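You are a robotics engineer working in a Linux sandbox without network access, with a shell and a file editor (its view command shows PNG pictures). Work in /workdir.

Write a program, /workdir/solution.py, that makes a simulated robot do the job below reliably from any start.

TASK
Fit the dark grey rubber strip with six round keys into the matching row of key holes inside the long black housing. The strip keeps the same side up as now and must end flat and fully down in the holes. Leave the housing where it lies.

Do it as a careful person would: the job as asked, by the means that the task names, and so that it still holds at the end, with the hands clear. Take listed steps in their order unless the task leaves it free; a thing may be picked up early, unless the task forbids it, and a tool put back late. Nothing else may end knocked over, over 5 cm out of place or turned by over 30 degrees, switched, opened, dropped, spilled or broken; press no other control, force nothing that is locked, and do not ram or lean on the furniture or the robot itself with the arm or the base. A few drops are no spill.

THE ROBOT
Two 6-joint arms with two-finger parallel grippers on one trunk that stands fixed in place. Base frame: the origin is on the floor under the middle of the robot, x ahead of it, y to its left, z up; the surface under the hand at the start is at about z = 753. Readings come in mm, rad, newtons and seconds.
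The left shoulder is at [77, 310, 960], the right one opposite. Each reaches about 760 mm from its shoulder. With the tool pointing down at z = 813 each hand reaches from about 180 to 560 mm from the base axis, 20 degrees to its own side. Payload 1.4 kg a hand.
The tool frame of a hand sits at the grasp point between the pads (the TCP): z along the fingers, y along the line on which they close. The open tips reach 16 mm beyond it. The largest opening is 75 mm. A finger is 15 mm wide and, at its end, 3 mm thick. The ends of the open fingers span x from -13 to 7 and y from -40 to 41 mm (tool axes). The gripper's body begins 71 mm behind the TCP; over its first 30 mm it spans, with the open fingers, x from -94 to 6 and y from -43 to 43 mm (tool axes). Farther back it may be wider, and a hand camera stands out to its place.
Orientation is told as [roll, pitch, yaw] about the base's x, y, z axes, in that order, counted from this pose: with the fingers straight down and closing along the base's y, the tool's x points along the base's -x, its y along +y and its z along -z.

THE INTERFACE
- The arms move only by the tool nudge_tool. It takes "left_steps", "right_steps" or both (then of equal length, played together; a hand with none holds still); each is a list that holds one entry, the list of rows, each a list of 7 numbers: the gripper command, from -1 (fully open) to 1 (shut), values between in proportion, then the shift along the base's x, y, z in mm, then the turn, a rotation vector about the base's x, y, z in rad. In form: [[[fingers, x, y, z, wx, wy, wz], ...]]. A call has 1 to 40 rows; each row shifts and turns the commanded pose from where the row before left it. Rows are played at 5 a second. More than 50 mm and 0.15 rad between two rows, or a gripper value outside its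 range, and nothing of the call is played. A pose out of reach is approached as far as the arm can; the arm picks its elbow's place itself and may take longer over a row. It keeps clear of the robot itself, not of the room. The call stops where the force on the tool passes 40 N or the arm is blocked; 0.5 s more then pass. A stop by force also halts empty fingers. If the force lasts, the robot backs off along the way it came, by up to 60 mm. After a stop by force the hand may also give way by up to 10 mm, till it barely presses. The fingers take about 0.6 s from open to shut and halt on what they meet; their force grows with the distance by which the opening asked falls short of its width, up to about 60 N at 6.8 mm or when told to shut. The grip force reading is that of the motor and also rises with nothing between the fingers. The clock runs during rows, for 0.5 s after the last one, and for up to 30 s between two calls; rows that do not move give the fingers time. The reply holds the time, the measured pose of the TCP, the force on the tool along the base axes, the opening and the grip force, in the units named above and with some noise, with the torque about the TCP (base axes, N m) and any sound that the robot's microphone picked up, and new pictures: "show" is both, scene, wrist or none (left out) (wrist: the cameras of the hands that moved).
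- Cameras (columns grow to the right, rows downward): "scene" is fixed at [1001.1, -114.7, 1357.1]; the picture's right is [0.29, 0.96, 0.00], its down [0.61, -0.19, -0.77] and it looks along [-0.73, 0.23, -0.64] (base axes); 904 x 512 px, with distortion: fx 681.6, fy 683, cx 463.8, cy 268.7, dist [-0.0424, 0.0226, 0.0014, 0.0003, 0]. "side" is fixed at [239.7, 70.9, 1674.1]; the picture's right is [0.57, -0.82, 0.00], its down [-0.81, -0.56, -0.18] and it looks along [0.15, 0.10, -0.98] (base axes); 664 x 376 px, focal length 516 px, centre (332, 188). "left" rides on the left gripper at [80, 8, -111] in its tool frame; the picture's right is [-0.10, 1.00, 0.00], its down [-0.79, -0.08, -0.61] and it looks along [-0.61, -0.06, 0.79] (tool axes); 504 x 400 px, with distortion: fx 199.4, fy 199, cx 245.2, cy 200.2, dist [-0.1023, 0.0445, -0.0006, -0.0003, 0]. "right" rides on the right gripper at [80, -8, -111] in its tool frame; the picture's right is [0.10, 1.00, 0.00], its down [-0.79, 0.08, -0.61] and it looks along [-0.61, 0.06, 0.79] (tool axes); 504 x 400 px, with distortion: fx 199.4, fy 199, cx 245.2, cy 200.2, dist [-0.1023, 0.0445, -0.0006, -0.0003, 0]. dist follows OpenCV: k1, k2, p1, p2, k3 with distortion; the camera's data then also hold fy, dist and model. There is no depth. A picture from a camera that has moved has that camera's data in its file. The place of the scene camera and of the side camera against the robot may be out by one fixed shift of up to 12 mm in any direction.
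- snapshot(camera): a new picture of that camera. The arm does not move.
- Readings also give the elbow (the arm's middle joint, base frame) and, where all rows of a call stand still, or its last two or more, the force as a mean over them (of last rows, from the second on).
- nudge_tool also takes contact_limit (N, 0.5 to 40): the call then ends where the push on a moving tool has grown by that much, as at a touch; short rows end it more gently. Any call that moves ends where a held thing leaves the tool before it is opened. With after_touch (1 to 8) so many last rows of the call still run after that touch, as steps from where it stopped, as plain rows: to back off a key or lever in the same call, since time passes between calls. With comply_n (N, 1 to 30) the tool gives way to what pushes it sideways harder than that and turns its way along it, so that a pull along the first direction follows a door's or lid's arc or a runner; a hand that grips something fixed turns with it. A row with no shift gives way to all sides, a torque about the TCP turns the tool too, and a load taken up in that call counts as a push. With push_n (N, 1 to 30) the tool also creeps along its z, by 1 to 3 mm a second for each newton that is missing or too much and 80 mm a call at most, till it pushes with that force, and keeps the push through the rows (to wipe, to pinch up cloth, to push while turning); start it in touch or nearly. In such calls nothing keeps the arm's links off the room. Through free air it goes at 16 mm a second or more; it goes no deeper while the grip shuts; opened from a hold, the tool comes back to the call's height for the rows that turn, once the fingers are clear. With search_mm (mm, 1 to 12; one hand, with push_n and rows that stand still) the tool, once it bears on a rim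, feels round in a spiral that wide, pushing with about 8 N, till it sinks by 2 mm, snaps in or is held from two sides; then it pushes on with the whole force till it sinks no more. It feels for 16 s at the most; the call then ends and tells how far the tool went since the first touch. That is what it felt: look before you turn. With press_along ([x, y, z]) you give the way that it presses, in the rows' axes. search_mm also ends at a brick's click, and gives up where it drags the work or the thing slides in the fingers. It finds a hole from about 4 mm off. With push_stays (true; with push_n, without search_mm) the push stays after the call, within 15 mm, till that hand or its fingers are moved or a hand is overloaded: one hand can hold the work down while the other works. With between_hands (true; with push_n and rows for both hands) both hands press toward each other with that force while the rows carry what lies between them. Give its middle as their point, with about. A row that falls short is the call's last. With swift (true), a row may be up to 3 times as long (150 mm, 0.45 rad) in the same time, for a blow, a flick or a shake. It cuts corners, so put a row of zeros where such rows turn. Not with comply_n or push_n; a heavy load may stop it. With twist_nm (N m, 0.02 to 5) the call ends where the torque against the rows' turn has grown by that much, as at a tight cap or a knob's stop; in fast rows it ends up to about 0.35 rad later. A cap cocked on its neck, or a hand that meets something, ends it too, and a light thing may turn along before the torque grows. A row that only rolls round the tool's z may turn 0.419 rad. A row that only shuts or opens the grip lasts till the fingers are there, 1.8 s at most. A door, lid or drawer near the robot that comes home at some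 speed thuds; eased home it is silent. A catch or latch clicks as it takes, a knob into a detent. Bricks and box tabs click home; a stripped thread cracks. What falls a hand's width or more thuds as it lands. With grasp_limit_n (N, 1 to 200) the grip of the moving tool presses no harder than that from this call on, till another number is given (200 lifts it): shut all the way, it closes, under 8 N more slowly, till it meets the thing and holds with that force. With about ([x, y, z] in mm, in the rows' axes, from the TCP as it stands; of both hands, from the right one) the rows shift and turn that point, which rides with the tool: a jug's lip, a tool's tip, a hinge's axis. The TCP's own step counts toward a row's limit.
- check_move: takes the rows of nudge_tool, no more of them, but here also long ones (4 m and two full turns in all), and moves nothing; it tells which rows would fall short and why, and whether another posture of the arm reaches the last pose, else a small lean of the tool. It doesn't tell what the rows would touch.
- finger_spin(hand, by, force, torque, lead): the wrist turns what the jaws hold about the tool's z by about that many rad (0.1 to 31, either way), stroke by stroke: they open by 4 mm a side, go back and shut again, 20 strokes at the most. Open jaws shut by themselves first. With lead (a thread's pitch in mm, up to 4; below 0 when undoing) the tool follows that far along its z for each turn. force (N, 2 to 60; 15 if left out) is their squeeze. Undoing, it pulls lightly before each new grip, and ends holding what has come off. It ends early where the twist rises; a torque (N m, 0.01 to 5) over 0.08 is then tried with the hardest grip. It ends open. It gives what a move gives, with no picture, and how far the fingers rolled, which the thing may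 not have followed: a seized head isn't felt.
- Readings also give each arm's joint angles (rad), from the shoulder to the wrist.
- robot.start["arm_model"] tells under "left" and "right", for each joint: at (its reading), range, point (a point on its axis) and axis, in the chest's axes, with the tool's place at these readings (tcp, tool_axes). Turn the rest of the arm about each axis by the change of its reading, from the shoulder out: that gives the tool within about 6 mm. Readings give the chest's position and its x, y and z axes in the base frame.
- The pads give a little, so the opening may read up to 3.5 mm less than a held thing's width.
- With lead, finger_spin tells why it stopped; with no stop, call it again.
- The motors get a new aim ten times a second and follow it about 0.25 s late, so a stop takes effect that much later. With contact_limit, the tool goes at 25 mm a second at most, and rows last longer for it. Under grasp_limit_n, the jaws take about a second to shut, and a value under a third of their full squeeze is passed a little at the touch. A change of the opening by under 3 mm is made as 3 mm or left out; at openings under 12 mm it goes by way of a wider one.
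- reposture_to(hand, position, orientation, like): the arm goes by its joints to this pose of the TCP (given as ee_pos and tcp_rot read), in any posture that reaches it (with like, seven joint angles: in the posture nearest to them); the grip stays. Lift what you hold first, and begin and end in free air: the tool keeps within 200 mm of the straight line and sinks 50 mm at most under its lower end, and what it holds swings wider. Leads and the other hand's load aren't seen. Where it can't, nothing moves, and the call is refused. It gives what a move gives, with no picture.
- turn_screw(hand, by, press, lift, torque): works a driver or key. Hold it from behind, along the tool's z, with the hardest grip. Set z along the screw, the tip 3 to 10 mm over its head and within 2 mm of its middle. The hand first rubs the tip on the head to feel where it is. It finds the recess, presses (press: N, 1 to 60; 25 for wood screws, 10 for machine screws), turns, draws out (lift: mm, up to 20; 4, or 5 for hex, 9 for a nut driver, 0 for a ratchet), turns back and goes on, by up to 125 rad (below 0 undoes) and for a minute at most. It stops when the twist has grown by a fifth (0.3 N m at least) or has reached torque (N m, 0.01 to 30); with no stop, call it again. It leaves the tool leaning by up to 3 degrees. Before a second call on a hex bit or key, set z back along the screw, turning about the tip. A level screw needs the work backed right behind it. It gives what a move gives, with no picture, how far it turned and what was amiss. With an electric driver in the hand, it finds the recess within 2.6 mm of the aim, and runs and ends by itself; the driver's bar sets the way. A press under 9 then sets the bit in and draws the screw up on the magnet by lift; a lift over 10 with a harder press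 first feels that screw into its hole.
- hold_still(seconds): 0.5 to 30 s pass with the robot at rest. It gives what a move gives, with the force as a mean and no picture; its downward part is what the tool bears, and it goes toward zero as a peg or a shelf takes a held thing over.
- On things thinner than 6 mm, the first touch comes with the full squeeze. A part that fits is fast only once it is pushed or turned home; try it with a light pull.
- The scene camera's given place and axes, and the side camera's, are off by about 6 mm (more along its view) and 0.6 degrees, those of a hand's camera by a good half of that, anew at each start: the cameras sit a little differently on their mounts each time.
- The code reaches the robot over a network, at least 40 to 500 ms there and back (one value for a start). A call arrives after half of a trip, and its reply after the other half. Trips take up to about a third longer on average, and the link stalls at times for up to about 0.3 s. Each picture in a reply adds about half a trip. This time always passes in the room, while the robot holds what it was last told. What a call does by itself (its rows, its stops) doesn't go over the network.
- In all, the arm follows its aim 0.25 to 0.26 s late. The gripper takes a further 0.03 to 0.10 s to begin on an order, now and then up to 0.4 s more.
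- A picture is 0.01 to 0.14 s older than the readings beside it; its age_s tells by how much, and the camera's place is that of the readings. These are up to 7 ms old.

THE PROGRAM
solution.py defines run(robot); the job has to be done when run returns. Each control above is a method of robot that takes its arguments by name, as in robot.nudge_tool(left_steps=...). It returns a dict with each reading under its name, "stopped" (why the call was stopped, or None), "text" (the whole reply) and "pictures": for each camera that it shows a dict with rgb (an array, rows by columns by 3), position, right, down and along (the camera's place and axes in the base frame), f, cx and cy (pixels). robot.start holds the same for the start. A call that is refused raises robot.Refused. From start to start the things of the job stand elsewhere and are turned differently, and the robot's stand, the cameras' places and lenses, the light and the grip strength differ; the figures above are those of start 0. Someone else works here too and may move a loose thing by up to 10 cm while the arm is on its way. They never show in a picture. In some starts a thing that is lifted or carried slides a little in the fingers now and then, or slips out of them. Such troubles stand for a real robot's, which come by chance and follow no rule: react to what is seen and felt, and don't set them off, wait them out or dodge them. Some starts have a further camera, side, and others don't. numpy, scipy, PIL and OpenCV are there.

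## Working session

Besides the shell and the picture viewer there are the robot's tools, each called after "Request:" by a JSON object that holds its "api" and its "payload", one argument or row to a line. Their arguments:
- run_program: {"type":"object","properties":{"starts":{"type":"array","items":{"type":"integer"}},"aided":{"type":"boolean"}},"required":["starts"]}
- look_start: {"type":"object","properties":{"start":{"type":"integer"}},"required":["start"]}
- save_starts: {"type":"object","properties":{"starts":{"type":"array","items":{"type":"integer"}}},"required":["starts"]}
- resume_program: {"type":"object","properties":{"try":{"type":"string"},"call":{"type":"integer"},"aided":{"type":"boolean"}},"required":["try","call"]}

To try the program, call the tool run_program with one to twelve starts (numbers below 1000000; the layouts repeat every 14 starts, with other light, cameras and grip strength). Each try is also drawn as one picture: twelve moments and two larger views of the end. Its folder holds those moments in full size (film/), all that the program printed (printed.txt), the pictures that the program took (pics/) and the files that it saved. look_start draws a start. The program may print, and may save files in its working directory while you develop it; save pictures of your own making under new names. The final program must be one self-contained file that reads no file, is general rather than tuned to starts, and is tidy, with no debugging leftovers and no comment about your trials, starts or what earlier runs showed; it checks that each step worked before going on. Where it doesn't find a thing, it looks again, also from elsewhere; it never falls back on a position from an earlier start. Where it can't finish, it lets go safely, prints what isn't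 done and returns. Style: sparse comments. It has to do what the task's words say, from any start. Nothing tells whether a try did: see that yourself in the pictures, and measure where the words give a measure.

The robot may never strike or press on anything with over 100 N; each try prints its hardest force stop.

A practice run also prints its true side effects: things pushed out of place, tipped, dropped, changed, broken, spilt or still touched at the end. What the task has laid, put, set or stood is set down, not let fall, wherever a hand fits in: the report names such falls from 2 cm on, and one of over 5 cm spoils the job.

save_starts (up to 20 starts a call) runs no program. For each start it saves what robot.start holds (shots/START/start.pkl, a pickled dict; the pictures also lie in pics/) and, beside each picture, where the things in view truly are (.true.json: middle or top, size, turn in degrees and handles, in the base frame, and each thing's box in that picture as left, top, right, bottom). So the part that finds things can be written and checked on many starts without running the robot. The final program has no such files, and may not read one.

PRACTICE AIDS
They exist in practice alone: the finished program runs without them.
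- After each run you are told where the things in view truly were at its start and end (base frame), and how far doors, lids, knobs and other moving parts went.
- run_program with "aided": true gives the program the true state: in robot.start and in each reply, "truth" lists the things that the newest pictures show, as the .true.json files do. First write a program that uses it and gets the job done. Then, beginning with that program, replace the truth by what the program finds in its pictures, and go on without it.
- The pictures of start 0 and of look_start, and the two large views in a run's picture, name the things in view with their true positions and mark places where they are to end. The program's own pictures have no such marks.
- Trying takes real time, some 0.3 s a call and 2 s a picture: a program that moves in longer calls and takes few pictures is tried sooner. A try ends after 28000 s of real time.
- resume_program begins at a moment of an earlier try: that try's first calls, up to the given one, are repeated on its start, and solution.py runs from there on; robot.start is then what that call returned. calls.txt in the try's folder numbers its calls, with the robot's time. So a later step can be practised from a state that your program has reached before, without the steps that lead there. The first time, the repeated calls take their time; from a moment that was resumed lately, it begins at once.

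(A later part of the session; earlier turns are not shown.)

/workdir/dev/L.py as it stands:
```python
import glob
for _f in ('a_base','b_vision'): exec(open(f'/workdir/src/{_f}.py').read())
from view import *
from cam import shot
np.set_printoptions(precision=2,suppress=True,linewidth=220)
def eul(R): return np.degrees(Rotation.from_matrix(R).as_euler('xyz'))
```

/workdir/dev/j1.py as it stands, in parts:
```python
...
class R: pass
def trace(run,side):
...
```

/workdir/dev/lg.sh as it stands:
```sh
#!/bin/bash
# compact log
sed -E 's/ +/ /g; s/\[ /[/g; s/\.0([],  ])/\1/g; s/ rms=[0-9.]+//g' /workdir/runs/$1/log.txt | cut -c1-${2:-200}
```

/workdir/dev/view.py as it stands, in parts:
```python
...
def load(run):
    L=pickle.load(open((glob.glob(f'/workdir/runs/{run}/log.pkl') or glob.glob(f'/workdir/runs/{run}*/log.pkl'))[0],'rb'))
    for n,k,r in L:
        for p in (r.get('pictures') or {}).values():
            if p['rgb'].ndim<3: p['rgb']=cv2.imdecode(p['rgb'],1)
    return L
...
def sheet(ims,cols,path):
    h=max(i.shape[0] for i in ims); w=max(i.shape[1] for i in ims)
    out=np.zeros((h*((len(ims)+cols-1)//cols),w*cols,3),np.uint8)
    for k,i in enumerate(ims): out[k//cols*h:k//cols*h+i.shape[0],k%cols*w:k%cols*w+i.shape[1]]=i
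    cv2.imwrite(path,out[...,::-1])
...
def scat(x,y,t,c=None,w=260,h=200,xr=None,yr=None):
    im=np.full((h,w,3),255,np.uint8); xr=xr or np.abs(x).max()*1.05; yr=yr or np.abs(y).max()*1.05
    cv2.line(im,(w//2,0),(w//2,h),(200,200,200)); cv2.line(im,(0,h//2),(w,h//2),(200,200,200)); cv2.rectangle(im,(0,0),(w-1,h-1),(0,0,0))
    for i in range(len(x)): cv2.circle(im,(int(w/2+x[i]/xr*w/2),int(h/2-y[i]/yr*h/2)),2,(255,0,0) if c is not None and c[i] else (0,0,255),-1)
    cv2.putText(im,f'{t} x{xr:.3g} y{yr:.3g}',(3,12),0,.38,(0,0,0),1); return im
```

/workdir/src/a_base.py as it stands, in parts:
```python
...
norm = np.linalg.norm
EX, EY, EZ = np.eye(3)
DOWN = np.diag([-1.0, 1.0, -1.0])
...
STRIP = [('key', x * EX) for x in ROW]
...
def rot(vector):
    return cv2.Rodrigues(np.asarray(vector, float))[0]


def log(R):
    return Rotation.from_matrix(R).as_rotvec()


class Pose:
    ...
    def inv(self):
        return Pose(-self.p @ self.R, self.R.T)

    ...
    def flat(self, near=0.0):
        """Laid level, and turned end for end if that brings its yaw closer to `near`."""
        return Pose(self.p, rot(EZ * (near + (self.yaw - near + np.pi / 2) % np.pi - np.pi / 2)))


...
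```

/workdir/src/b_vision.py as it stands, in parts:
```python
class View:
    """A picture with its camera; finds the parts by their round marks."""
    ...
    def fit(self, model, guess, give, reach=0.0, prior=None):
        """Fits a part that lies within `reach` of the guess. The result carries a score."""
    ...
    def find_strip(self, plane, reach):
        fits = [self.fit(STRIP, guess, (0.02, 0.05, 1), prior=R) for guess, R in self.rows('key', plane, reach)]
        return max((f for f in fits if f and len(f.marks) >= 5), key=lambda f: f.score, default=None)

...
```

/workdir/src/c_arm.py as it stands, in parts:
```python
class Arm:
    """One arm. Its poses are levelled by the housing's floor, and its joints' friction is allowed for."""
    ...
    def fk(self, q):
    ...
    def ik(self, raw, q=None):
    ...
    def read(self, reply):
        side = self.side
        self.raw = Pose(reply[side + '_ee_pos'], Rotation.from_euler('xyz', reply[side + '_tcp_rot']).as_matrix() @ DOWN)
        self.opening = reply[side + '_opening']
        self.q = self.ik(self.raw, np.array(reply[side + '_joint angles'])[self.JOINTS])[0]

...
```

```bash
cd /workdir/dev && cat > s1.py <<'E'
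from L import *
import re,sys
num=lambda s:[float(x) for x in re.findall(r'-?\d+\.?\d*',s)]
out=[]
for f in sorted(sum([glob.glob(f'/workdir/runs/{a}*/log.txt') for a in sys.argv[1:]],[])):
    run=f.split('/')[3]; L=load(run); lines=open(f).read().split('\n')
    st=[(k,int(num(l)[0]),num(l)) for k,l in enumerate(lines) if re.match(r'\[\d+\] strip \[',l)]
    for k,l in enumerate(lines):
        if '] slope' not in l: continue
        i=max(j for j,s in enumerate(st) if s[0]<k)
        if i+1>=len(st) or st[i+1][1]-st[i][1]>3: continue
        rec=[]
        for _,c,v in st[i-1:i+2]:
            side,pic=list(L[c][2]['pictures'].items())[0]; V=View(pic); r=L[c][2]
            tcp=np.array(r[side+'_ee_pos']); R=Rotation.from_euler('xyz',r[side+'_tcp_rot']).as_matrix()@DOWN
            g=Pose(v[1:4],rot(EZ*np.radians(v[6]))); s=V.find_strip(Pose(g.p),100)
            if not s: break
            s=V.fit(STRIP,s.flat(g.yaw),(0.02,1,1)); rec.append((s,tcp,R,pic))
        if len(rec)<3: print(run,'lost');continue
        yawT=v[-8]; truth=1 if np.cos(np.radians(yawT)-s.yaw)>0 else -1
        ax=s.flat(s.yaw).R[:,0]; dz=rec[0][1][2]-rec[2][1][2]
        drift=np.degrees((rec[0][0].p-rec[2][0].p)@ax/dz); dzs=(rec[0][0].p-rec[2][0].p)[2]
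        sl=np.degrees([x[0].R[2,0] for x in rec])
        print(run,c,side,'tilt %2.0f'%np.degrees(np.arccos(-R[2,2])),'truth %2d'%truth,'old %5.1f'%num(l)[1],'slopes',sl,'drift %5.2f dz %5.2f'%(drift,dzs),'D %5.2f'%(sl.mean()-drift))
        out.append((run,c,truth,[(x[0].p,x[0].R,x[1],x[2],x[3]) for x in rec]))
pickle.dump(out,open('/tmp/s1.pkl','wb'))
E
python s1.py 023 024
```

```text
023_start0 31 right tilt 29 truth  1 old   0.6 slopes [1.04 0.62 0.38] drift -1.22 dz -2.25 D  1.90
023_start10 16 left tilt  7 truth  1 old  -3.1 slopes [-3.55 -3.64 -3.4 ] drift -0.95 dz  0.35 D -2.58
023_start3 15 left tilt 16 truth  1 old  -2.1 slopes [-2.55 -2.25 -1.84] drift -0.57 dz  1.98 D -1.65
023_start5 15 left tilt 22 truth  1 old  -3.0 slopes [0.25 0.54 1.01] drift  0.84 dz  1.88 D -0.24
023_start5 54 left tilt 22 truth  1 old  -3.1 slopes [0.27 0.44 0.79] drift  1.88 dz  1.34 D -1.39
023_start5 79 left tilt 16 truth  1 old  -3.3 slopes [0.06 0.42 0.66] drift  1.88 dz  0.75 D -1.51
023_start5 127 right tilt 16 truth  1 old  -2.0 slopes [1.21 1.44 1.55] drift  2.95 dz  0.79 D -1.55
023_start5 lost
024_start10 22 left tilt  8 truth  1 old  -6.2 slopes [-3.49 -3.07 -3.16] drift -3.60 dz  1.23 D  0.36
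024_start10 58 right tilt 13 truth  1 old  -1.3 slopes [-2.64 -2.18 -1.87] drift -2.08 dz  1.52 D -0.15
024_start12 27 right tilt 29 truth  1 old   0.4 slopes [3.3  3.57 3.57] drift  4.73 dz  1.73 D -1.25
024_start13 17 left tilt  9 truth  1 old  -2.8 slopes [-0.4   0.01 -0.34] drift  0.01 dz  1.36 D -0.25
024_start2 24 left tilt  7 truth -1 old   4.2 slopes [2.64 1.77 1.68] drift  1.03 dz -1.37 D  1.00
024_start2 81 right tilt  5 truth  1 old   3.5 slopes [-0.92 -1.3  -1.92] drift -1.52 dz -2.23 D  0.14
024_start4 15 left tilt 14 truth  1 old  -2.4 slopes [1.97 2.15 2.38] drift  3.30 dz  1.63 D -1.14
024_start5 21 left tilt  8 truth  1 old   0.4 slopes [0.02 0.4  0.6 ] drift  1.45 dz  0.68 D -1.11
024_start5 61 right tilt 13 truth  1 old  -1.9 slopes [1.03 0.89 1.31] drift  2.16 dz  0.62 D -1.08
024_start5 116 right tilt 13 truth  1 old  -2.3 slopes [0.66 0.92 1.08] drift  3.78 dz  1.20 D -2.89
024_start5 163 right tilt 13 truth  1 old  -2.5 slopes [0.71 0.58 1.18] drift  3.05 dz  1.03 D -2.23
024_start6 42 left tilt 26 truth  1 old   2.5 slopes [3.93 3.74 3.78] drift  2.20 dz  0.10 D  1.61
024_start7 15 right tilt 12 truth  1 old  -2.4 slopes [-3.26 -2.93 -2.95] drift -1.92 dz  0.84 D -1.12
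024_start8 21 left tilt  8 truth  1 old   6.3 slopes [3.8  3.03 2.45] drift  1.30 dz -2.60 D  1.80
024_start8 58 right tilt  8 truth  1 old   2.5 slopes [1.91 1.31 1.03] drift  0.17 dz -2.05 D  1.25
024_start9 15 right tilt  7 truth  1 old   2.5 slopes [ 0.51 -0.17 -0.66] drift -1.40 dz -2.24 D  1.29
```

```bash
cd /workdir/dev && sed -i 's/yawT=v\[-8\]/yawT=v[-7]/' s1.py && python s1.py 01[5-9] 02[0-4] > /tmp/s1.txt; cat > s2.py <<'E'
from L import *
for run,c,truth,rec in pickle.load(open('/tmp/s1.pkl','rb')):
    S=[Pose(p,R) for p,R,*_ in rec]; F=S[-1].flat(S[-1].yaw)
    e=[s.inv@r[2]-r[2]@F.R for s,r in zip(S,rec)]
    d=e[0]-e[2]; d1=e[0]-e[1]
    print(run,c,'tilt %2.0f'%np.degrees(np.arccos(-rec[2][3][2,2])),truth,(d*truth)[[0,2]],'%.2f'%((d[0]+1.5*d[2])*truth),(d1*truth)[[0,2]])
E
python s2.py
```

```text
023_start0 31 tilt 29 1 [3.91 2.32] 7.39 [3.   1.82]
023_start10 16 tilt  7 -1 [4.11 0.21] 4.42 [3.36 0.23]
023_start3 15 tilt 16 -1 [3.06 1.94] 5.96 [2.67 1.65]
023_start5 15 tilt 22 -1 [1.16 1.95] 4.08 [1.46 1.41]
023_start5 54 tilt 22 -1 [2.61 1.38] 4.69 [1.77 0.88]
023_start5 79 tilt 16 -1 [2.74 0.75] 3.86 [1.84 0.38]
023_start5 127 tilt 16 -1 [2.74 0.73] 3.84 [ 1.95 -0.12]
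024_start10 22 tilt  8 -1 [-0.16  0.67] 0.85 [1.61 0.75]
024_start10 58 tilt 13 -1 [1.2  1.68] 3.71 [0.12 0.6 ]
024_start12 27 tilt 29 -1 [2.42 1.72] 5.00 [1.72 0.83]
024_start13 17 tilt  9 -1 [0.69 1.45] 2.87 [0.23 1.71]
024_start2 24 tilt  7 1 [2.73 0.35] 3.26 [1.81 0.82]
024_start2 81 tilt  5 1 [1.35 2.22] 4.68 [0.74 1.44]
024_start4 15 tilt 14 -1 [2.15 1.51] 4.42 [1.52 1.24]
024_start5 21 tilt  8 -1 [2.16 0.66] 3.14 [1.4  0.63]
024_start5 61 tilt 13 -1 [1.74 0.64] 2.71 [ 1.21 -0.  ]
024_start5 116 tilt 13 -1 [4.87 1.22] 6.70 [3.61 0.68]
024_start5 163 tilt 13 -1 [3.61 0.95] 5.04 [1.38 0.08]
024_start6 42 tilt 26 1 [ 2.45 -0.77] 1.30 [1.56 0.79]
024_start7 15 tilt 12 -1 [2.06 0.71] 3.12 [1.8  0.52]
024_start8 21 tilt  8 1 [4.83 3.07] 9.44 [4.34 1.76]
024_start8 58 tilt  8 1 [3.33 2.16] 6.57 [2.74 1.19]
024_start9 15 tilt  7 1 [3.48 2.27] 6.87 [3.06 1.56]
```

```bash
cd /workdir && dev/lg.sh 024_start5 200 | awk -F'[][]' '($2>=72 && $2<=116) || ($2>=128 && $2<=163)' | grep -v -E 'tips|mv \[|miss|] strip \[' | sed -E 's/n=[0-9/]+//g; s/\| H.*//; s/ H \[.*//' | cut -c1-150
```

```text
[81] fingers 0 15.2 [0.5 0.7 0.5]
[82] held [4.09 -2.9 15.37] [-180. -11.52 180. ] 15.2 6 T [433, 50, 760] -179 7 [754, 765]
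[82] bite 4.16
[83] fingers 30 30 [-0.7 -0.6 0.7]
[90] fingers 0 15.6 [-1.1 0.4 -2.2]
[91] held [1.68 -3.36 15.54] [-179.96 -11.27 179.81] 15.6 6 T [433, 49, 757] -179 0 [753, 762]
[91] bite 4.45
[92] fingers 30 30.4 [-0.5 -0.3 -0.3]
[95] fingers 0 15.2 [0.1 0.6 -1.1]
[96] held [2.05 -3.17 13.06] [179.96 -10.86 -179.77] 15.2 6 T [432, 47, 759] -179 0 [755, 764]
[96] bite 6.78
[97] fingers 30 30.4 [-0.1 0. -0.1]
[106] fingers 0 0 [1.3 0.2 2.8]
[107] held None 0 None T [432, 46, 757] -179 0 [753, 762]
[107] SETBACK the strip does not lie right in the hand
[108] fingers 0 0 [-0.2 -0.6 0.2]
[110] located strip [430.04 51.02 765.7 ] [0. 1.25 3.39]  [336.39 43.16 963.34] T [432, 46, 757] -179 0 [753, 762]
[110] PLAN right 11 None
[114] slope -2.28
[128] touch [-0.2 -1.9 -2.5 -1.5 -0.5 -1.5 -4. -2. -1.4 0.2 0.1 -0.4]
[129] tip [7.57 0.01 19.01]
[136] fingers 0 15.6 [-1.1 -0.5 -3.1]
[137] held [0.51 -2.94 14.27] [179.87 -10.76 -179.32] 15.6 6 T [432, 42, 757] -180 0 [753, 762]
[137] bite 5.97
[138] fingers 30 30.4 [0.3 0.3 2.2]
[151] fingers 0 15.6 [-0.4 -0.2 1.3]
[152] held [3.81 -3.23 17.44] [-179.89 -11.48 179.43] 15.6 6 T [432, 39, 759] -179 0 [754, 763]
[152] bite 2.29
[153] STOPPED stopped in row 4 (right hand): the held thing left the tool; the commanded pose is now the measured one
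[153] SETBACK the right arm was stopped
[154] STOPPED stopped in row 1 (right hand): the held thing left the tool; the commanded pose is now the measured one
[154] SETBACK the right arm was stopped
[155] fingers 0 0 [0.1 -0.2 -0.1]
[157] located strip [429.37 44.51 765.97] [0. -1.09 -177.29]  [330.75 35.7 958.16] T [432, 39, 757] -180 0 [753, 762]
[157] PLAN right 11 None
[161] slope -2.53
```

```bash
cd /workdir && dev/lg.sh 024_start5 200 | awk -F'[][]' '($2>=60 && $2<=106) || ($2>=128 && $2<=152)' | grep -E 'mv \[|tip |touch|fingers' | python3 -c "
import sys,re
for l in sys.stdin: print(re.sub(r'(\d+\.\d)\d',r'\1',l),end='')"; cat dev/j1.py
```

```text
[60] mv [-0.2 1.1 -1.4] bend 0.9 [1.8 1.7 -1.8 1.4 3.2 3.6] [2.1 13. 9. 7.4 1.2 3.8]
[69] touch [-2.5 -1. -3.3 -2. 0. -2.2 -0.1 0. ]
[70] tip [7.5 0. 18.9]
[71] mv [-2.9 -1.6 -1.9] bend 0.9 [1.8 1.7 -1.8 1.4 3.2 3.6] [2.1 13. 9. 7.4 1.2 3.8]
[73] mv [-0.1 -0.7 2.6] bend 0.9 [1.9 3.4 -1.9 -1.7 3.2 3.6] [2.1 14.7 9. 7.4 1.2 3.8]
[75] mv [-1.3 -0.0 -2.9] bend 0.9 [1.0 2.6 -4.5 0.6 2.9 3.6] [2.1 14.7 6.3 5.0 1.5 3.8]
[77] mv [-0.6 -0.0 -2.9] bend 0.9 [0.6 2.6 -4.3 1.0 2.9 3.6] [2.1 14.7 6.1 5.5 1.5 3.8]
[79] mv [0.5 0.7 1. ] bend 0.9 [0.4 1.5 -4.3 1.0 2.9 3.6] [2.1 15.7 6.1 5.5 1.5 3.8]
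[81] fingers 0 15.2 [0.5 0.7 0.5]
[83] fingers 30 30 [-0.7 -0.6 0.7]
[84] mv [1.1 1.3 0.6] bend 0.9 [-0.3 -1.7 -1.3 -1.1 0.9 3.6] [2.1 15.7 9.1 7.7 1.5 3.8]
[86] mv [0.5 1.4 2.0] bend 0.9 [-1.3 -2.7 3.6 -5.1 -0.7 2.0] [2.1 15.7 9.1 7.7 1.5 5.4]
[88] mv [-0.2 0.8 0.8] bend 0.9 [-2.7 -2.8 5.7 -7.0 -2.7 0.2] [2.1 15.7 9.1 7.7 1.5 5.4]
[90] fingers 0 15.6 [-1.1 0.4 -2.2]
[92] fingers 30 30.4 [-0.5 -0.3 -0.3]
[93] mv [-1.4 -0.6 -1.2] bend 0.9 [-3.1 -2.5 3.5 -6.4 -2.4 0.1] [2.1 16.1 11.3 8.3 1.5 5.4]
[95] fingers 0 15.2 [0.1 0.6 -1.1]
[97] fingers 30 30.4 [-0.1 0. -0.1]
[98] mv [-0.0 0.6 -1.1] bend 0.9 [-3.4 -2.1 1.4 -3.8 -2.5 -2.5] [2.1 15.7 9.2 5.6 1.4 5.4]
[100] mv [-1.6 -2.7 -1.7] bend 0.9 [-2.2 -2.8 -0.6 -5.4 -2.5 -2.5] [2.1 15.7 9.2 4.0 1.4 5.4]
[102] mv [3.7 4.6 2.4] bend 0.9 [-2.6 -3.2 2.3 -2.4 -1.9 -2.3] [1.7 15.3 6.2 1.0 1.4 5.6]
[104] mv [1.1 1.1 1.4] bend 0.9 [-2.4 -4.5 5.3 -4.7 -1.1 -2.3] [1.7 16.5 9.2 1. 1.4 5.6]
[106] fingers 0 0 [1.3 0.2 2.8]
[128] touch [-0.2 -1.9 -2.5 -1.5 -0.5 -1.5 -4. -2. -1.4 0.2 0.1 -0.4]
[129] tip [7.5 0.0 19.0]
[130] mv [0.8 0.5 1.9] bend 0.9 [1.3 -10.4 8.3 -8.1 -1.1 0.0] [1.2 13.5 12.2 4. 1.4 3.2]
[132] mv [-1.1 -0.5 1.0] bend 0.9 [0.9 -10.4 9.8 -8.1 -1.1 0.0] [1.2 13.5 13.6 4. 1.4 3.2]
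[134] mv [-0.6 -0.8 0.7] bend 0.9 [1.0 -10.4 13.7 -11.1 -1.1 0.0] [1.0 13.5 13.6 7. 1.4 3.2]
[136] fingers 0 15.6 [-1.1 -0.5 -3.1]
[138] fingers 30 30.4 [0.3 0.3 2.2]
[139] mv [-0.3 0.1 -2.1] bend 0.9 [0.8 -10.4 13.7 -6.4 -1.1 0.0] [1.0 13.5 13.6 7. 1.4 3.2]
[141] mv [-2.5 -0.6 -1.6 ] bend 1.0 [-0.3 -9.1 8.7 -3.0 -1.1 0.8 ] [1.0 12.2 13.6 7. 1.4 4.0]
[143] mv [0.5 2.4 5.0] bend 0.9 [-1.2 -8.7 11.7 -6.0 -1.1 0.8 ] [1.0 12.6 10.6 4. 1.4 4.0]
[145] mv [-1.2 -1.1 0.1] bend 1.0 [-1.0 -8.9 12.3 -8.7 -0.5 0.8 ] [1.0 12.8 11.2 6.6 1.4 4.0]
[147] mv [1.7 0.9 2.1] bend 1.0 [-1.0 -8.5 14.4 -9.7 -0.5 0.8 ] [1.0 12.8 9.0 6.6 1.4 4.0]
[149] mv [0.5 0.8 0.5 ] bend 1.0 [-1.4 -8.5 11.4 -9.7 -0.9 0.8 ] [1. 12.8 6.0 6.6 1.9 4.0]
[151] fingers 0 15.6 [-0.4 -0.2 1.3]
from L import *
exec(open('/workdir/src/c_arm.py').read())
class R: pass
def trace(run,side):
    L=load(run); r=R(); r.start=L[0][2]; a=Arm(r,side); aim=a.raw; out=[]
    for i,(n,k,rep) in enumerate(L):
        rows=k.get(side+'_steps')
        if not rows: continue
        rows=np.array(rows[0])
        for w in rows: aim=Pose(aim.p+w[1:4],rot(w[4:])@aim.R)
        a.read(rep)
        if rep['stopped']: aim=a.raw
        out.append((i,len(rows),a.ik(aim)[0],a.q.copy(),a.raw.p,np.array(rep[side+'_force']),'show' in k,aim.p))
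    return out
if __name__=='__main__':
    np.set_printoptions(precision=1,suppress=True,linewidth=220,formatter={'float':lambda x:f'{x:6.1f}'})
    T=trace(sys.argv[1],sys.argv[2]); lo,hi=map(int,sys.argv[3:5])
    for p,t in zip(T,T[1:]):
        if lo<=t[0]<=hi: print(t[0],t[1],'dcmd',(t[2]-p[2])*1000,'dq',(t[3]-p[3])*1000,'lag',(t[2]-t[3])*1000,t[4])
```

```bash
cd /workdir/dev && cat > j2.py <<'E'
from j1 import *
T=trace(sys.argv[1],sys.argv[2]); lo,hi=map(int,sys.argv[3:5])
f=lambda v:' '.join('%5.1f'%x for x in v[:4]*1000)
for p,t in zip(T,T[1:]):
    if lo<=t[0]<=hi and (not t[6] or np.abs(t[3]-p[3]).max()>5e-4): print(t[0],'L' if t[6] else t[1],'dc',f(t[2]-p[2]),'|dq',f(t[3]-p[3]),'|lag',f(t[2]-t[3]))
E
python j2.py 024_start5 right 58 106
```

```text
58 2 dc  21.0  23.8 157.3 -179.3 |dq  16.8  16.2 154.9 -172.5 |lag   3.5  16.4   0.3  -4.3
59 L dc  -0.0  -0.0   0.0  -0.0 |dq   0.1  -0.5   0.9  -0.4 |lag   3.3  16.8  -0.6  -3.9
60 2 dc   0.1  33.8  76.3 -110.0 |dq   1.7  37.5  68.4 -110.0 |lag   1.8  13.2   7.2  -3.8
61 L dc   0.0   0.0  -0.0   0.0 |dq   0.3   1.8   0.3   0.6 |lag   1.4  11.3   6.9  -4.4
62 1 dc   0.0   2.7   2.8  -5.5 |dq  -0.6  -0.8  11.6  -9.3 |lag   2.1  14.8  -1.8  -0.6
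63 1 dc  -0.0   2.8   2.7  -5.5 |dq  -0.9   1.6   0.9  -4.0 |lag   3.0  15.9  -0.0  -2.2
64 1 dc   0.0   2.8   2.6  -5.4 |dq   1.2   6.6   0.2  -0.5 |lag   1.8  12.2   2.4  -7.2
65 1 dc  -0.0   2.9   2.5  -5.4 |dq   0.5  -0.3   8.8 -11.5 |lag   1.3  15.3  -3.9  -1.1
66 1 dc  -0.0   2.9   2.4  -5.4 |dq  -0.3   0.7  -1.1  -3.7 |lag   1.6  17.5  -0.4  -2.7
67 1 dc   0.0   3.0   2.3  -5.3 |dq   0.1   5.2  -1.2  -1.7 |lag   1.5  15.4   3.2  -6.3
68 1 dc  -0.0   3.0   2.2  -5.3 |dq  -0.3   0.1   0.1  -0.3 |lag   1.8  18.2   5.3 -11.3
69 1 dc  -0.0   3.1   2.1  -5.2 |dq   0.3   0.8  -1.5   0.8 |lag   1.5  20.5   9.0 -17.3
71 1 dc  -4.0 -34.6 -39.1  45.3 |dq  -1.0  -8.2  -0.9  13.8 |lag  -1.6  -5.7 -29.1  14.0
72 L dc  -0.0  -0.0   0.0  -0.0 |dq  -1.9  -0.7   1.4  -0.6 |lag   0.4  -5.0 -30.5  14.5
73 1 dc  -2.7  26.1  -8.2   8.0 |dq  -2.2   0.8 -27.7  20.0 |lag  -0.1  20.4 -11.0   2.5
74 L dc  -0.0   0.0  -0.0   0.0 |dq   0.7   0.3  -0.9   0.7 |lag  -0.8  20.1 -10.1   1.7
75 1 dc  -2.3   2.1  26.2 -25.0 |dq  -1.0   5.6  17.8 -22.0 |lag  -2.0  16.5  -1.7  -1.3
76 L dc  -0.0  -0.0   0.0  -0.0 |dq   0.1  -0.4   0.8  -0.4 |lag  -2.2  16.9  -2.5  -0.9
77 1 dc  -0.4  -0.8 -19.4  15.8 |dq  -0.8   5.5 -11.7   7.6 |lag  -1.8  10.7 -10.2   7.2
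78 L dc   0.0   0.0  -0.0   0.0 |dq   0.7   2.7  -0.7   2.2 |lag  -2.4   7.9  -9.5   5.1
79 1 dc  -0.8 -28.8  -0.6   1.2 |dq  -1.3  -5.3 -11.6   8.4 |lag  -1.9 -15.6   1.4  -2.1
81 9 dc   1.4  10.2  -3.4   1.9 |dq   1.4  -1.1   0.2  -3.1 |lag  -1.9  -4.2  -2.2   2.9
83 4 dc   1.4   3.5  -1.3  -1.0 |dq   0.4   0.5  -4.2   8.6 |lag  -0.9  -1.3   0.7  -6.8
84 1 dc  -3.3 -18.6  17.1  -8.7 |dq  -1.0   1.0   0.2  -3.6 |lag  -3.2 -20.9  17.6 -11.9
85 L dc   0.0   0.0  -0.0   0.0 |dq  -0.3  -1.7   0.5   1.2 |lag  -2.9 -19.2  17.1 -13.1
86 1 dc  -3.1  -5.0  10.0  -7.0 |dq  -1.4  -4.8   7.3  -3.1 |lag  -4.6 -19.4  19.7 -17.0
87 L dc   0.0  -0.0   0.0  -0.0 |dq   0.1  -0.2   1.1  -1.0 |lag  -4.7 -19.2  18.6 -16.0
88 1 dc  -1.7  -0.7   5.0  -4.3 |dq  -0.2  -1.1   6.5  -3.6 |lag  -6.2 -18.8  17.0 -16.7
89 L dc   0.0   0.0  -0.0   0.0 |dq  -0.1  -0.5   0.6  -0.1 |lag  -6.0 -18.3  16.4 -16.6
90 9 dc   2.0   9.2  -6.4   5.7 |dq   0.3  -6.1  21.3 -19.5 |lag  -4.3  -3.0 -11.3   8.6
91 L dc  -0.0  -0.0   0.0  -0.0 |dq  -0.1  -0.4   0.8  -0.4 |lag  -4.2  -2.6 -12.0   9.0
92 4 dc   0.9  -0.2  10.7  -9.6 |dq   1.2   0.6  -0.2   2.2 |lag  -4.5  -3.3  -1.2  -2.8
93 1 dc  -4.1  20.4 -18.0  17.1 |dq  -2.9   3.0  -8.5  11.6 |lag  -5.7  14.1 -10.6   2.7
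94 L dc   0.0  -0.0   0.0  -0.0 |dq  -0.6  -0.5   1.8  -1.4 |lag  -5.1  14.6 -12.4   4.0
95 9 dc   1.2 -10.3   9.6  -6.3 |dq  -0.3  -1.1   6.9  -9.6 |lag  -3.6   5.4  -9.7   7.3
96 L dc  -0.0  -0.1   0.1  -0.1 |dq   0.5   1.7  -3.4   3.0 |lag  -4.1   3.7  -6.2   4.2
97 4 dc   0.6  -3.7   5.9  -6.4 |dq  -0.3   1.8  -3.2   2.9 |lag  -3.2  -1.9   2.8  -5.1
98 1 dc  -5.0 -23.9  20.6 -15.2 |dq  -2.3  -8.2  15.5 -14.3 |lag  -5.9 -17.5   7.9  -5.9
100 1 dc  -2.6 -11.9  15.2  10.8 |dq  -5.4 -10.3  16.4   8.9 |lag  -3.2 -19.3   6.5  -3.7
101 L dc  -0.0  -0.0   0.0  -0.0 |dq   0.3   0.9  -1.5   1.2 |lag  -3.4 -20.2   8.0  -4.9
102 1 dc   5.8  34.3 -23.6 -11.7 |dq   3.8   2.7 -17.4 -18.3 |lag  -1.5  11.4   1.8   1.7
103 L dc   0.0   0.0  -0.0   0.0 |dq  -1.0   0.6  -0.3   0.4 |lag  -0.5  10.8   2.2   1.3
104 1 dc   1.5 -33.9  24.1   4.9 |dq   1.6  -0.3   3.8  15.1 |lag  -0.5 -22.7  22.4  -9.0
106 9 dc  -1.0  11.0 -10.1   2.4 |dq  -0.7  -7.3   3.3  -3.4 |lag  -1.1  -4.5   8.9  -2.9
```

```bash
cd /workdir/dev && cat > j3.py <<'E'
from j1 import *
import os
D=[]
for f in sorted(glob.glob('/workdir/runs/02[1-4]*/log.pkl')):
    run=f.split('/')[3]; L=load(run)
    for side in ('left','right'):
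        r=R(); r.start=L[0][2]; a=Arm(r,side); aim=a.raw; rec=[]
        for i,(n,k,rep) in enumerate(L):
            rows=k.get(side+'_steps')
            if not rows: continue
            rows=np.array(rows[0])
            for w in rows: aim=Pose(aim.p+w[1:4],rot(w[4:])@aim.R)
            a.read(rep)
            if rep['stopped']: aim=a.raw
            J=a.fk(a.q)[1]
            rec.append(dict(i=i,n=len(rows),qc=a.ik(aim)[0],q=a.q.copy(),qr=np.array(rep[side+'_joint angles'])[a.JOINTS],p=a.raw.p,R=a.raw.R,aim=aim.p,aimR=aim.R,F=np.array(rep[side+'_force']),M=np.array(rep[side+'_torque']),look='show' in k,g=rows[-1][0],J=J,op=a.opening,t=rep['time_s']))
        if len(rec)>20: D.append((run,side,rec))
pickle.dump(D,open('/tmp/j3.pkl','wb'))
E
python j3.py; cat > j4.py <<'E'
from L import *
D=pickle.load(open('/tmp/j3.pkl','rb'))
ims=[]
for j in (1,2,3):
  for lo,hi in ((0.5,1.05),(1.05,1.4),(1.4,2.5)):
    X=[];Y=[];C=[]
    for run,side,rec in D:
        x=[];y=[];c=[]
        for a,b in zip(rec,rec[1:]):
            if b['look'] or a['g']!=b['g'] or not lo<b['q'][2]<hi or b['p'][2]<778: continue
            x.append(np.clip((b['q']-a['q'])[j]*1000,-40,40)); y.append((b['qc']-b['q'])[j]*1000); c.append(b['n']>1)
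        X+=x;Y+=y;C+=c
    ims.append(scat(np.array(X),np.array(Y),f'j{j} bend {lo}-{hi}',C,w=400,h=260,xr=42,yr=35))
sheet(ims,3,'/tmp/a.png')
run,side,rec=[d for d in D if d[0]=='024_start5' and d[1]=='right'][0]
for a,b in zip(rec,rec[1:]):
    if 61<b['i']<70 or 83<b['i']<92: print(b['i'],((b['qr']-a['qr'])*1000).round(),((b['q']-a['q'])*1000).round(),b['aim']-b['p'],log(b['aimR']@b['R'].T)*1000,b['F'])
E
python j4.py
```

```text
62 [ 0.  0.  9. -7.  0.  0.] [-1. -1. 12. -9. -1. -0.] [-1.46 -1.17 -6.85] [-12.01   4.92  -3.12] [1.2 0.  1.5]
63 [-2.  2.  1. -7.  0. -2.] [-1.  2.  1. -4.  1.  1.] [-2.26 -0.97 -7.85] [-12.12   6.93  -1.13] [4.1 4.1 0.4]
64 [2. 5. 2. 0. 0. 2.] [ 1.  7.  0. -0. -0.  0.] [-0.96 -0.67 -6.55] [-7.94  2.15 -2.23] [-6.  -5.4 -0.4]
65 [  2.   0.   7. -11.   0.   0.] [  0.  -0.   9. -11.  -0.  -1.] [-0.86 -0.97 -6.55] [-10.01   4.03  -3.67] [-4.2 -4.3  2.3]
66 [ 0.  0.  0. -5.  0.  0.] [-0.  1. -1. -4. -0.  0.] [-1.76 -1.67 -8.55] [-13.1    6.86  -3.35] [0.3 0.3 1.8]
67 [ 0.  6.  2. -3.  0.  0.] [ 0.  5. -1. -2. -0.  0.] [-1.56 -1.67 -8.35] [-12.01   4.92  -3.12] [-3.9 -5.6  2.9]
68 [-2.  0.  0.  0.  0.  0.] [-0.  0.  0. -0. -0. -0.] [ -1.66  -1.57 -10.25] [-12.01   4.92  -3.12] [-8.6 -7.6  3.1]
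69 [2. 0. 0. 0. 0. 0.] [ 0.  1. -2.  1.  0.  0.] [ -1.66  -1.77 -12.25] [-12.01   4.92  -3.12] [-3.4 -2.3  2.5]
84 [ 0. -1.  6. -7.  0.  4.] [-1.  1.  0. -4. -1.  3.] [1.83 0.   6.  ] [11.94 -9.52 -1.22] [ 6.7  6.1 -2.5]
85 [ 0. -2.  0.  0.  0.  0.] [-0. -2.  0.  1. -0. -0.] [1.83 0.2  5.3 ] [11.94 -9.52 -1.22] [ 6.3  4.7 -0.6]
86 [-2. -2.  5.  0.  0. -2.] [-1. -5.  7. -3. -1.  1.] [ 2.41 -0.3   4.77] [13.02 -9.81  1.65] [ 6.7  7.1 -1.7]
87 [0. 0. 0. 0. 0. 0.] [ 0. -0.  1. -1.  0.  0.] [ 2.51 -0.3   4.97] [13.02 -9.81  1.65] [5.  5.1 0.1]
88 [ 0. -2.  7. -5.  0.  0.] [-0. -1.  7. -4.  0. -2.] [ 3.18 -0.28  5.17] [15.5  -9.69  1.98] [ 4.5  4.7 -2. ]
89 [0. 0. 0. 0. 0. 0.] [-0. -1.  1. -0. -0. -0.] [ 3.18 -0.18  5.07] [15.5  -9.69  1.98] [ 5.1  4.4 -1.2]
90 [  0.  -5.  19. -18.  -7.   0.] [  0.  -6.  21. -19.  -5.   1.] [ 2.99 -0.65  4.26] [ 2.35 -4.93 -1.24] [ 5.5  6.1 -0.1]
91 [0. 0. 0. 0. 0. 0.] [-0. -0.  1. -0. -0. -0.] [ 2.99 -0.55  4.26] [ 2.35 -4.93 -1.24] [4.9 5.9 0.1]
```

View /tmp/a.png

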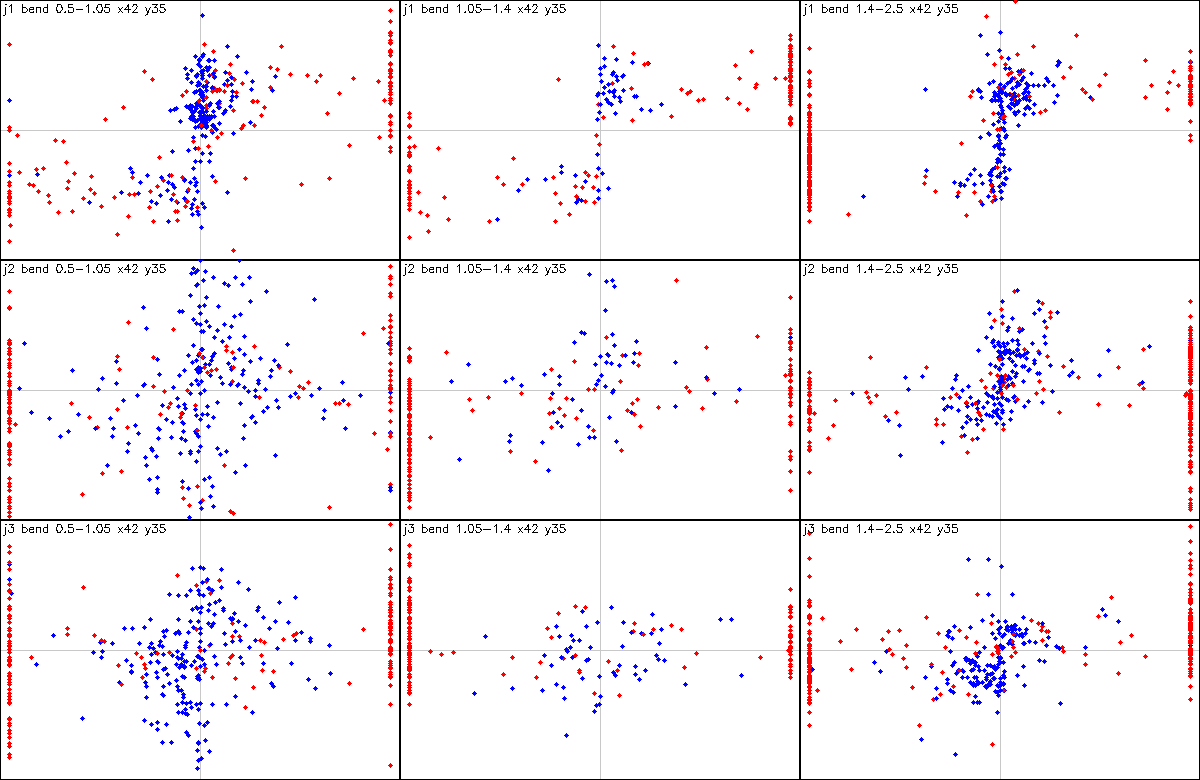

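```bash
cd /workdir/dev && cat > j5.py <<'E'
from L import *
D=pickle.load(open('/tmp/j3.pkl','rb'))
ims=[]
for j in (1,2,3):
  for lo,hi in ((0.5,1.05),(1.05,1.4),(1.4,2.5)):
    X=[];Y=[];C=[]
    for run,side,rec in D:
        for a,b in zip(rec,rec[1:]):
            if not lo<b['q'][2]<hi or b['p'][2]<778: continue
            tau=b['J'].T@np.r_[b['F']/1000,b['M']]
            X.append(-tau[j]); Y.append((b['qc']-b['q'])[j]*1000); C.append(b['look'])
    X=np.array(X);Y=np.array(Y); k=np.polyfit(X,Y,1); print(j,lo,k,np.std(Y-np.polyval(k,X)),np.std(X),np.std(Y))
    ims.append(scat(X,Y,f'j{j} bend {lo}-{hi}',C,w=400,h=260,xr=[0,4,2.5,.6][j],yr=35))
sheet(ims,3,'/tmp/a.png')
E
python j5.py
```

```text
1 0.5 [-2.7   1.26] 14.65426787997982 1.1594848896323822 14.985715221822876
1 1.05 [3.78 4.  ] 14.756697281022216 1.0096170597367964 15.243249324824799
1 1.4 [7.8  0.47] 10.529257827614535 0.7725996711590731 12.133494107676832
2 0.5 [ 4.46 -0.52] 18.554095584066676 1.7716948129082193 20.164410866507993
2 1.05 [ 3.6  -2.18] 10.882167766348156 1.5396172128977683 12.20998183677099
2 1.4 [4.93 0.81] 8.890153159038515 1.1428010685552716 10.522056559404223
3 0.5 [-2.51 -0.4 ] 12.405539860305948 1.5544711967090936 13.004906633036933
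3 1.05 [-1.46  0.41] 10.640899451816102 1.191893418634364 10.781758946612683
3 1.4 [ 0.2  -0.43] 8.507947686117573 0.7450759288502617 8.509231560443888
```

View /tmp/a.png

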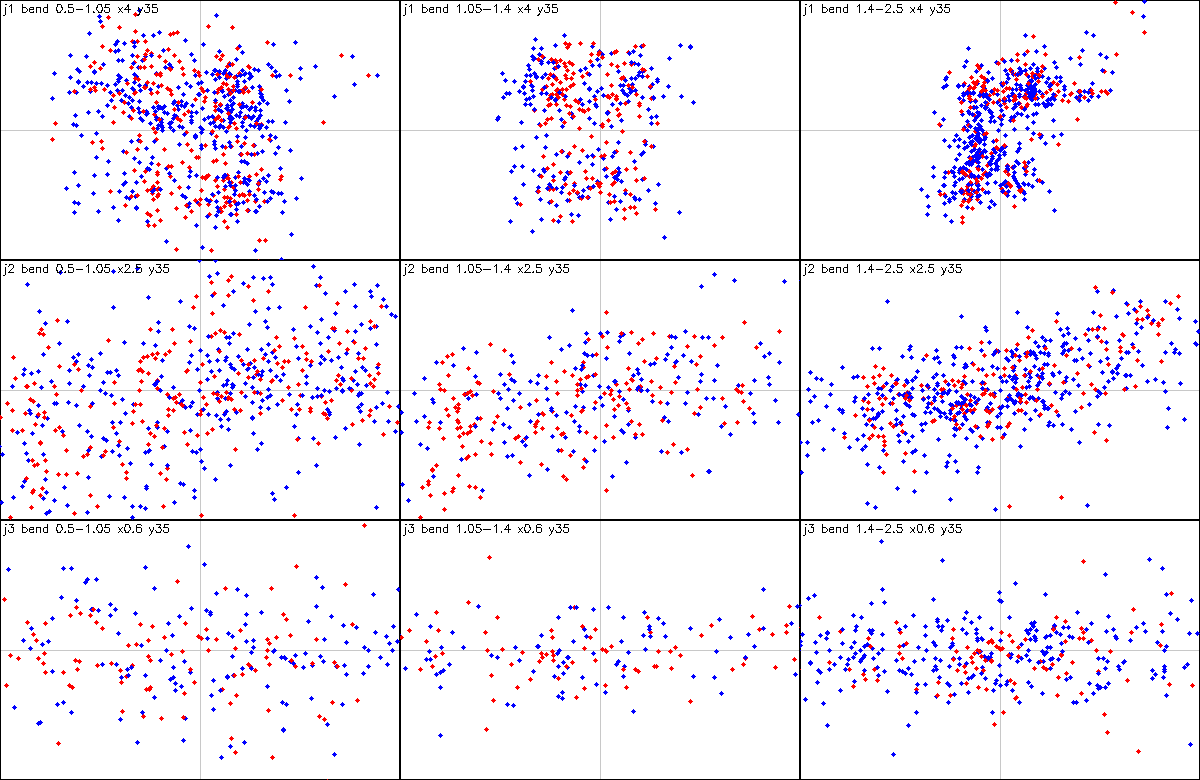

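```bash
cd /workdir/dev && cat > j6.py <<'E'
from L import *
D=pickle.load(open('/tmp/j3.pkl','rb'))
for j in (0,1,2,3,4,5):
  o=''
  for lo,hi in ((0.5,.85),(.85,1.05),(1.05,1.4),(1.4,2.5)):
    same=[];opp=[];dl=[]
    for run,side,rec in D:
        last=None
        for a,b in zip(rec,rec[1:]):
            if b['look'] or a['g']!=b['g'] or not lo<b['q'][2]<hi: continue
            dq=(b['q']-a['q'])[j]*1000; lag=(b['qc']-b['q'])[j]*1000
            if abs(dq)<3 or abs(dq)>60: continue
            if last and norm(last[2]-b['p'])<25:
                (same if last[0]*dq>0 else opp).append((lag-last[1])*np.sign(dq))
            last=(dq,lag,b['p'])
    r=lambda v:'%3d %5.1f±%4.1f'%(len(v),np.median(v),1.48*np.median(np.abs(v-np.median(v)))) if len(v)>3 else ' '*14
    o+=' | '+r(np.array(same))+' '+r(np.array(opp))
  print(j,o)
L=load('024_start5'); print(L[84][2]['text']); print({k:v for k,v in L[0][2].items() if 'ee_pos' in k or 'rot' in k})
E
python j6.py
```

```text
0  |  16  -0.9± 3.2   6   2.2± 2.6 |   5  -0.2± 3.0   8   1.3± 2.5 |  10  -0.0± 1.6  12   2.8± 2.7 |  22   0.2± 1.7  22   4.6± 3.9
1  |  31   0.5± 6.3  13  17.9±11.4 |  45  -0.9± 4.0  39  25.2± 6.0 |  58  -1.0± 3.6  25  28.9± 3.4 |  96  -0.4± 2.5  40  25.6± 4.7
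2  |  42  -1.0± 6.7  31  -6.5± 4.4 |  60  -2.7± 6.2  70   5.8±12.5 |  39  -4.6± 7.2  48   3.6±10.1 |  94  -1.8± 4.7  58  10.2± 6.0
3  |  52   0.3± 4.2  19  -6.3± 8.9 |  63  -2.0± 5.4  67   3.0± 9.9 |  57  -1.3± 4.8  49   2.1± 9.3 | 117  -0.3± 3.9  55   3.8± 8.0
4  |  13  -1.2± 3.0   4   6.5± 1.3 |  17  -1.8± 3.4  26   5.2± 2.8 |  14   0.1± 4.1  14   6.4± 4.1 |  23  -1.0± 3.8  22   7.4± 4.5
5  |  12  -0.2± 2.7   6   7.6± 1.8 |   8  -3.1± 4.3  17   4.7± 4.4 |   7  -3.5± 1.6  12   5.5± 5.8 |  15  -3.6± 3.0  24   7.3± 5.4
time_s: 113.4
left_ee_pos: [260.7, 399.6, 981.8]
left_tcp_rot: [0.007, -0.007, 0.002]
left_force: [0.9, -0.1, -0.5]
left_torque: [0.03, -0.01, 0.04]
left_opening: 29.6
left_gripper_force: 0.0
left_joint angles: [-0.384, -0.038, 0.0, 1.855, 1.316, 1.576, -0.382]
left_elbow: [69.0, 304.0, 1224.0]
right_ee_pos: [431.6, 59.6, 782.6]
right_tcp_rot: [0.036, -0.23, 0.052]
right_force: [6.7, 6.1, -2.5]
right_torque: [0.01, 0.03, 0.03]
right_opening: 30.0
right_gripper_force: 0.1
right_joint angles: [0.754, 1.1, 0.0, 0.922, 0.92, 1.691, 0.686]
right_elbow: [246.1, -125.3, 1080.0]
right joints allow a turn about the tool's z of: [1.396, -2.793]
chest position: [-0.1, -0.1, 960.1]
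chest axes: [[1.0, 0.0, 0.0], [0.0, 1.0, 0.0], [0.0, 0.0, 1.0]]
{'left_ee_pos': [340.8, 202.5, 968.1], 'left_tcp_rot': [0.007, -0.007, 0.0], 'right_ee_pos': [255.3, -93.6, 998.9], 'right_tcp_rot': [0.011, 0.0, 0.0]}
```

```bash
cd /workdir/dev && cat > j7.py <<'E'
from L import *
D=pickle.load(open('/tmp/j3.pkl','rb'))
for lo,hi in ((0.5,1.1),(1.1,2.5)):
    X=[];Xr=[];Cc=[];Ex=[]
    for run,side,rec in D:
        seq=[]
        for a,b in zip(rec,rec[1:]):
            d=b['aim']-a['aim']
            if norm(d-[0,0,-2])<.01: seq.append((a,b))
            else:
                if len(seq)>7 and lo<seq[0][0]['q'][2]<hi:
                    for a_,b_ in seq[:-5]:
                        X.append(((b_['qc']-b_['q'])-(a_['qc']-a_['q']))*1000); Xr.append(((b_['qc']-b_['qr'])-(a_['qc']-a_['qr']))*1000); Cc.append(b_['p']-a_['p']+[0,0,2])
                seq=[]
    X=np.array(X); Xr=np.array(Xr); print(len(X),'sd',X.std(0),'raw',Xr.std(0),'cart',np.std(Cc,0)); print(np.corrcoef(Xr.T)[1:4,1:4])
# quantisation
q=np.concatenate([[r['qr'] for r in rec] for run,side,rec in D[:1]])
for j in range(6):
    s=np.linspace(1.3e-3,4e-3,20000); sc=np.abs(np.exp(2j*np.pi*np.unique(q[:,j])[None]/s[:,None]).mean(1)); print(j,'%.4f mrad %.2f'%(s[sc.argmax()]*1000,sc.max()),end='; ')
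E
python j7.py
```

```text
53 sd [0.9  2.66 5.75 4.46 0.99 0.75] raw [0.79 1.8  4.07 3.01 0.58 0.73] cart [0.58 0.56 1.08]
[[ 1.   -0.42  0.32]
 [-0.42  1.   -0.78]
 [ 0.32 -0.78  1.  ]]
78 sd [0.99 2.15 3.02 2.9  0.93 0.99] raw [1.07 2.21 2.29 2.2  0.32 0.51] cart [0.53 0.4  0.84]
[[ 1.   -0.28  0.1 ]
 [-0.28  1.   -0.61]
 [ 0.1  -0.61  1.  ]]
0 1.7457 mrad 0.62; 1 2.3594 mrad 0.65; 2 1.7454 mrad 0.62; 3 2.3428 mrad 0.61; 4 1.7435 mrad 0.83; 5 2.3328 mrad 0.59; 
```

```bash
cd /workdir/dev && cat > j8.py <<'E'
from L import *
from scipy.optimize import minimize
D=pickle.load(open('/tmp/j3.pkl','rb'))
SEQ=[]
for run,side,rec in D:
    if run in('024_start12','023_start5'): rec=[r for r in rec if r['i']<80]
    s=[]
    for k in range(1,len(rec)):
        a,b=rec[k-1],rec[k]
        if b['look']: continue
        dc=b['qc']-a['qc']; touch=norm(b['aim']-a['aim']-[0,0,-2])<.01
        grip=a['g']!=b['g']
        contact=touch and not any(norm(x['aim']-y['aim']-[0,0,-2])<.01 for x,y in [(rec[min(k+4,len(rec)-1)],rec[min(k+3,len(rec)-1)])])
        s.append(dict(q0=a['q'],qc=b['qc'],q=b['q'],J=b['J'],Ji=np.linalg.inv(b['J']),big=norm(b['aim']-a['aim'])>45 ,dc=dc,skip=grip or contact,score=(not grip and not touch and b['p'][2]<800 and norm(b['aim']-a['aim'])<25),bend=b['q'][2]))
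    SEQ.append(s)
def ev(band0,gb,gs,gc,gbig,show=False,leak=0):
    E=[]
    for s in SEQ:
        band=band0.copy(); bias=np.zeros(6); cart=np.zeros(6); last=np.zeros(6)
        for m in s:
            c=m['qc']-bias-m['Ji']@cart
            pred=np.clip(m['q0'],c-band,c+band); way=np.sign(pred-m['q0'])
            e=pred-m['q']
            if m['score']: E.append(np.r_[(m['J']@e)[:3],m['bend']])
            if m['skip']: last=np.where(way!=0,way,last); continue
            moved=(way!=0)|(np.abs(e)>.003)
            w=np.where(way!=0,way,np.sign(m['q']-m['q0']))
            e=np.clip(e,-.012,.012)*moved; g=gbig if m['big'] else 1
            bias=bias+g*gs*e; cart=cart+g*gc*(m['J']@e)
            band=np.clip(band+g*gb*w*e,.3*band0,2*band0); last=np.where(way!=0,way,last)
    E=np.array(E); r=np.minimum(norm(E[:,:3],axis=1),5)
    if show: print(len(E),'rms',np.sqrt((r**2).mean()),'xyz low',1.48*np.median(np.abs(E[E[:,3]<1.1,:3]),0),'high',1.48*np.median(np.abs(E[E[:,3]>1.1,:3]),0))
    return np.sqrt((r**2).mean())
b0=np.array([3.8,13,9,5.5,2.5,6.5])/1000
ev(b0,.2,.45,0,1,True); ev(b0,0,.3,0,1,True); ev(b0,0,0,.3,1,True)
f=lambda x:ev(np.abs(x[:6])/1000,x[6]/10,x[7]/10,x[8]/10,x[9]/5)
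r=minimize(f,[3.8,13,9,5.5,2.5,6.5,1,2,2,4],method='Powell',options=dict(maxfev=500,xtol=.05,ftol=1e-3)); x=r.x; print(x); ev(np.abs(x[:6])/1000,x[6]/10,x[7]/10,x[8]/10,x[9]/5,True)
E
time python j8.py
```

```text
286 rms 2.32468898344178 xyz low [0.92 0.87 1.82] high [1.15 1.1  1.64]
286 rms 2.5173346072068954 xyz low [1.13 0.93 2.2 ] high [1.24 1.27 1.73]
286 rms 2.5188329417816706 xyz low [1.19 0.93 2.14] high [1.19 1.26 1.7 ]
[ 2.63 14.36  5.1   1.65  5.52 11.5   0.31  2.06  1.38  3.53]
286 rms 2.147439947389824 xyz low [0.89 0.87 1.55] high [1.05 0.92 1.38]
real	0m6.447s
user	0m6.582s
sys	0m0.056s
```

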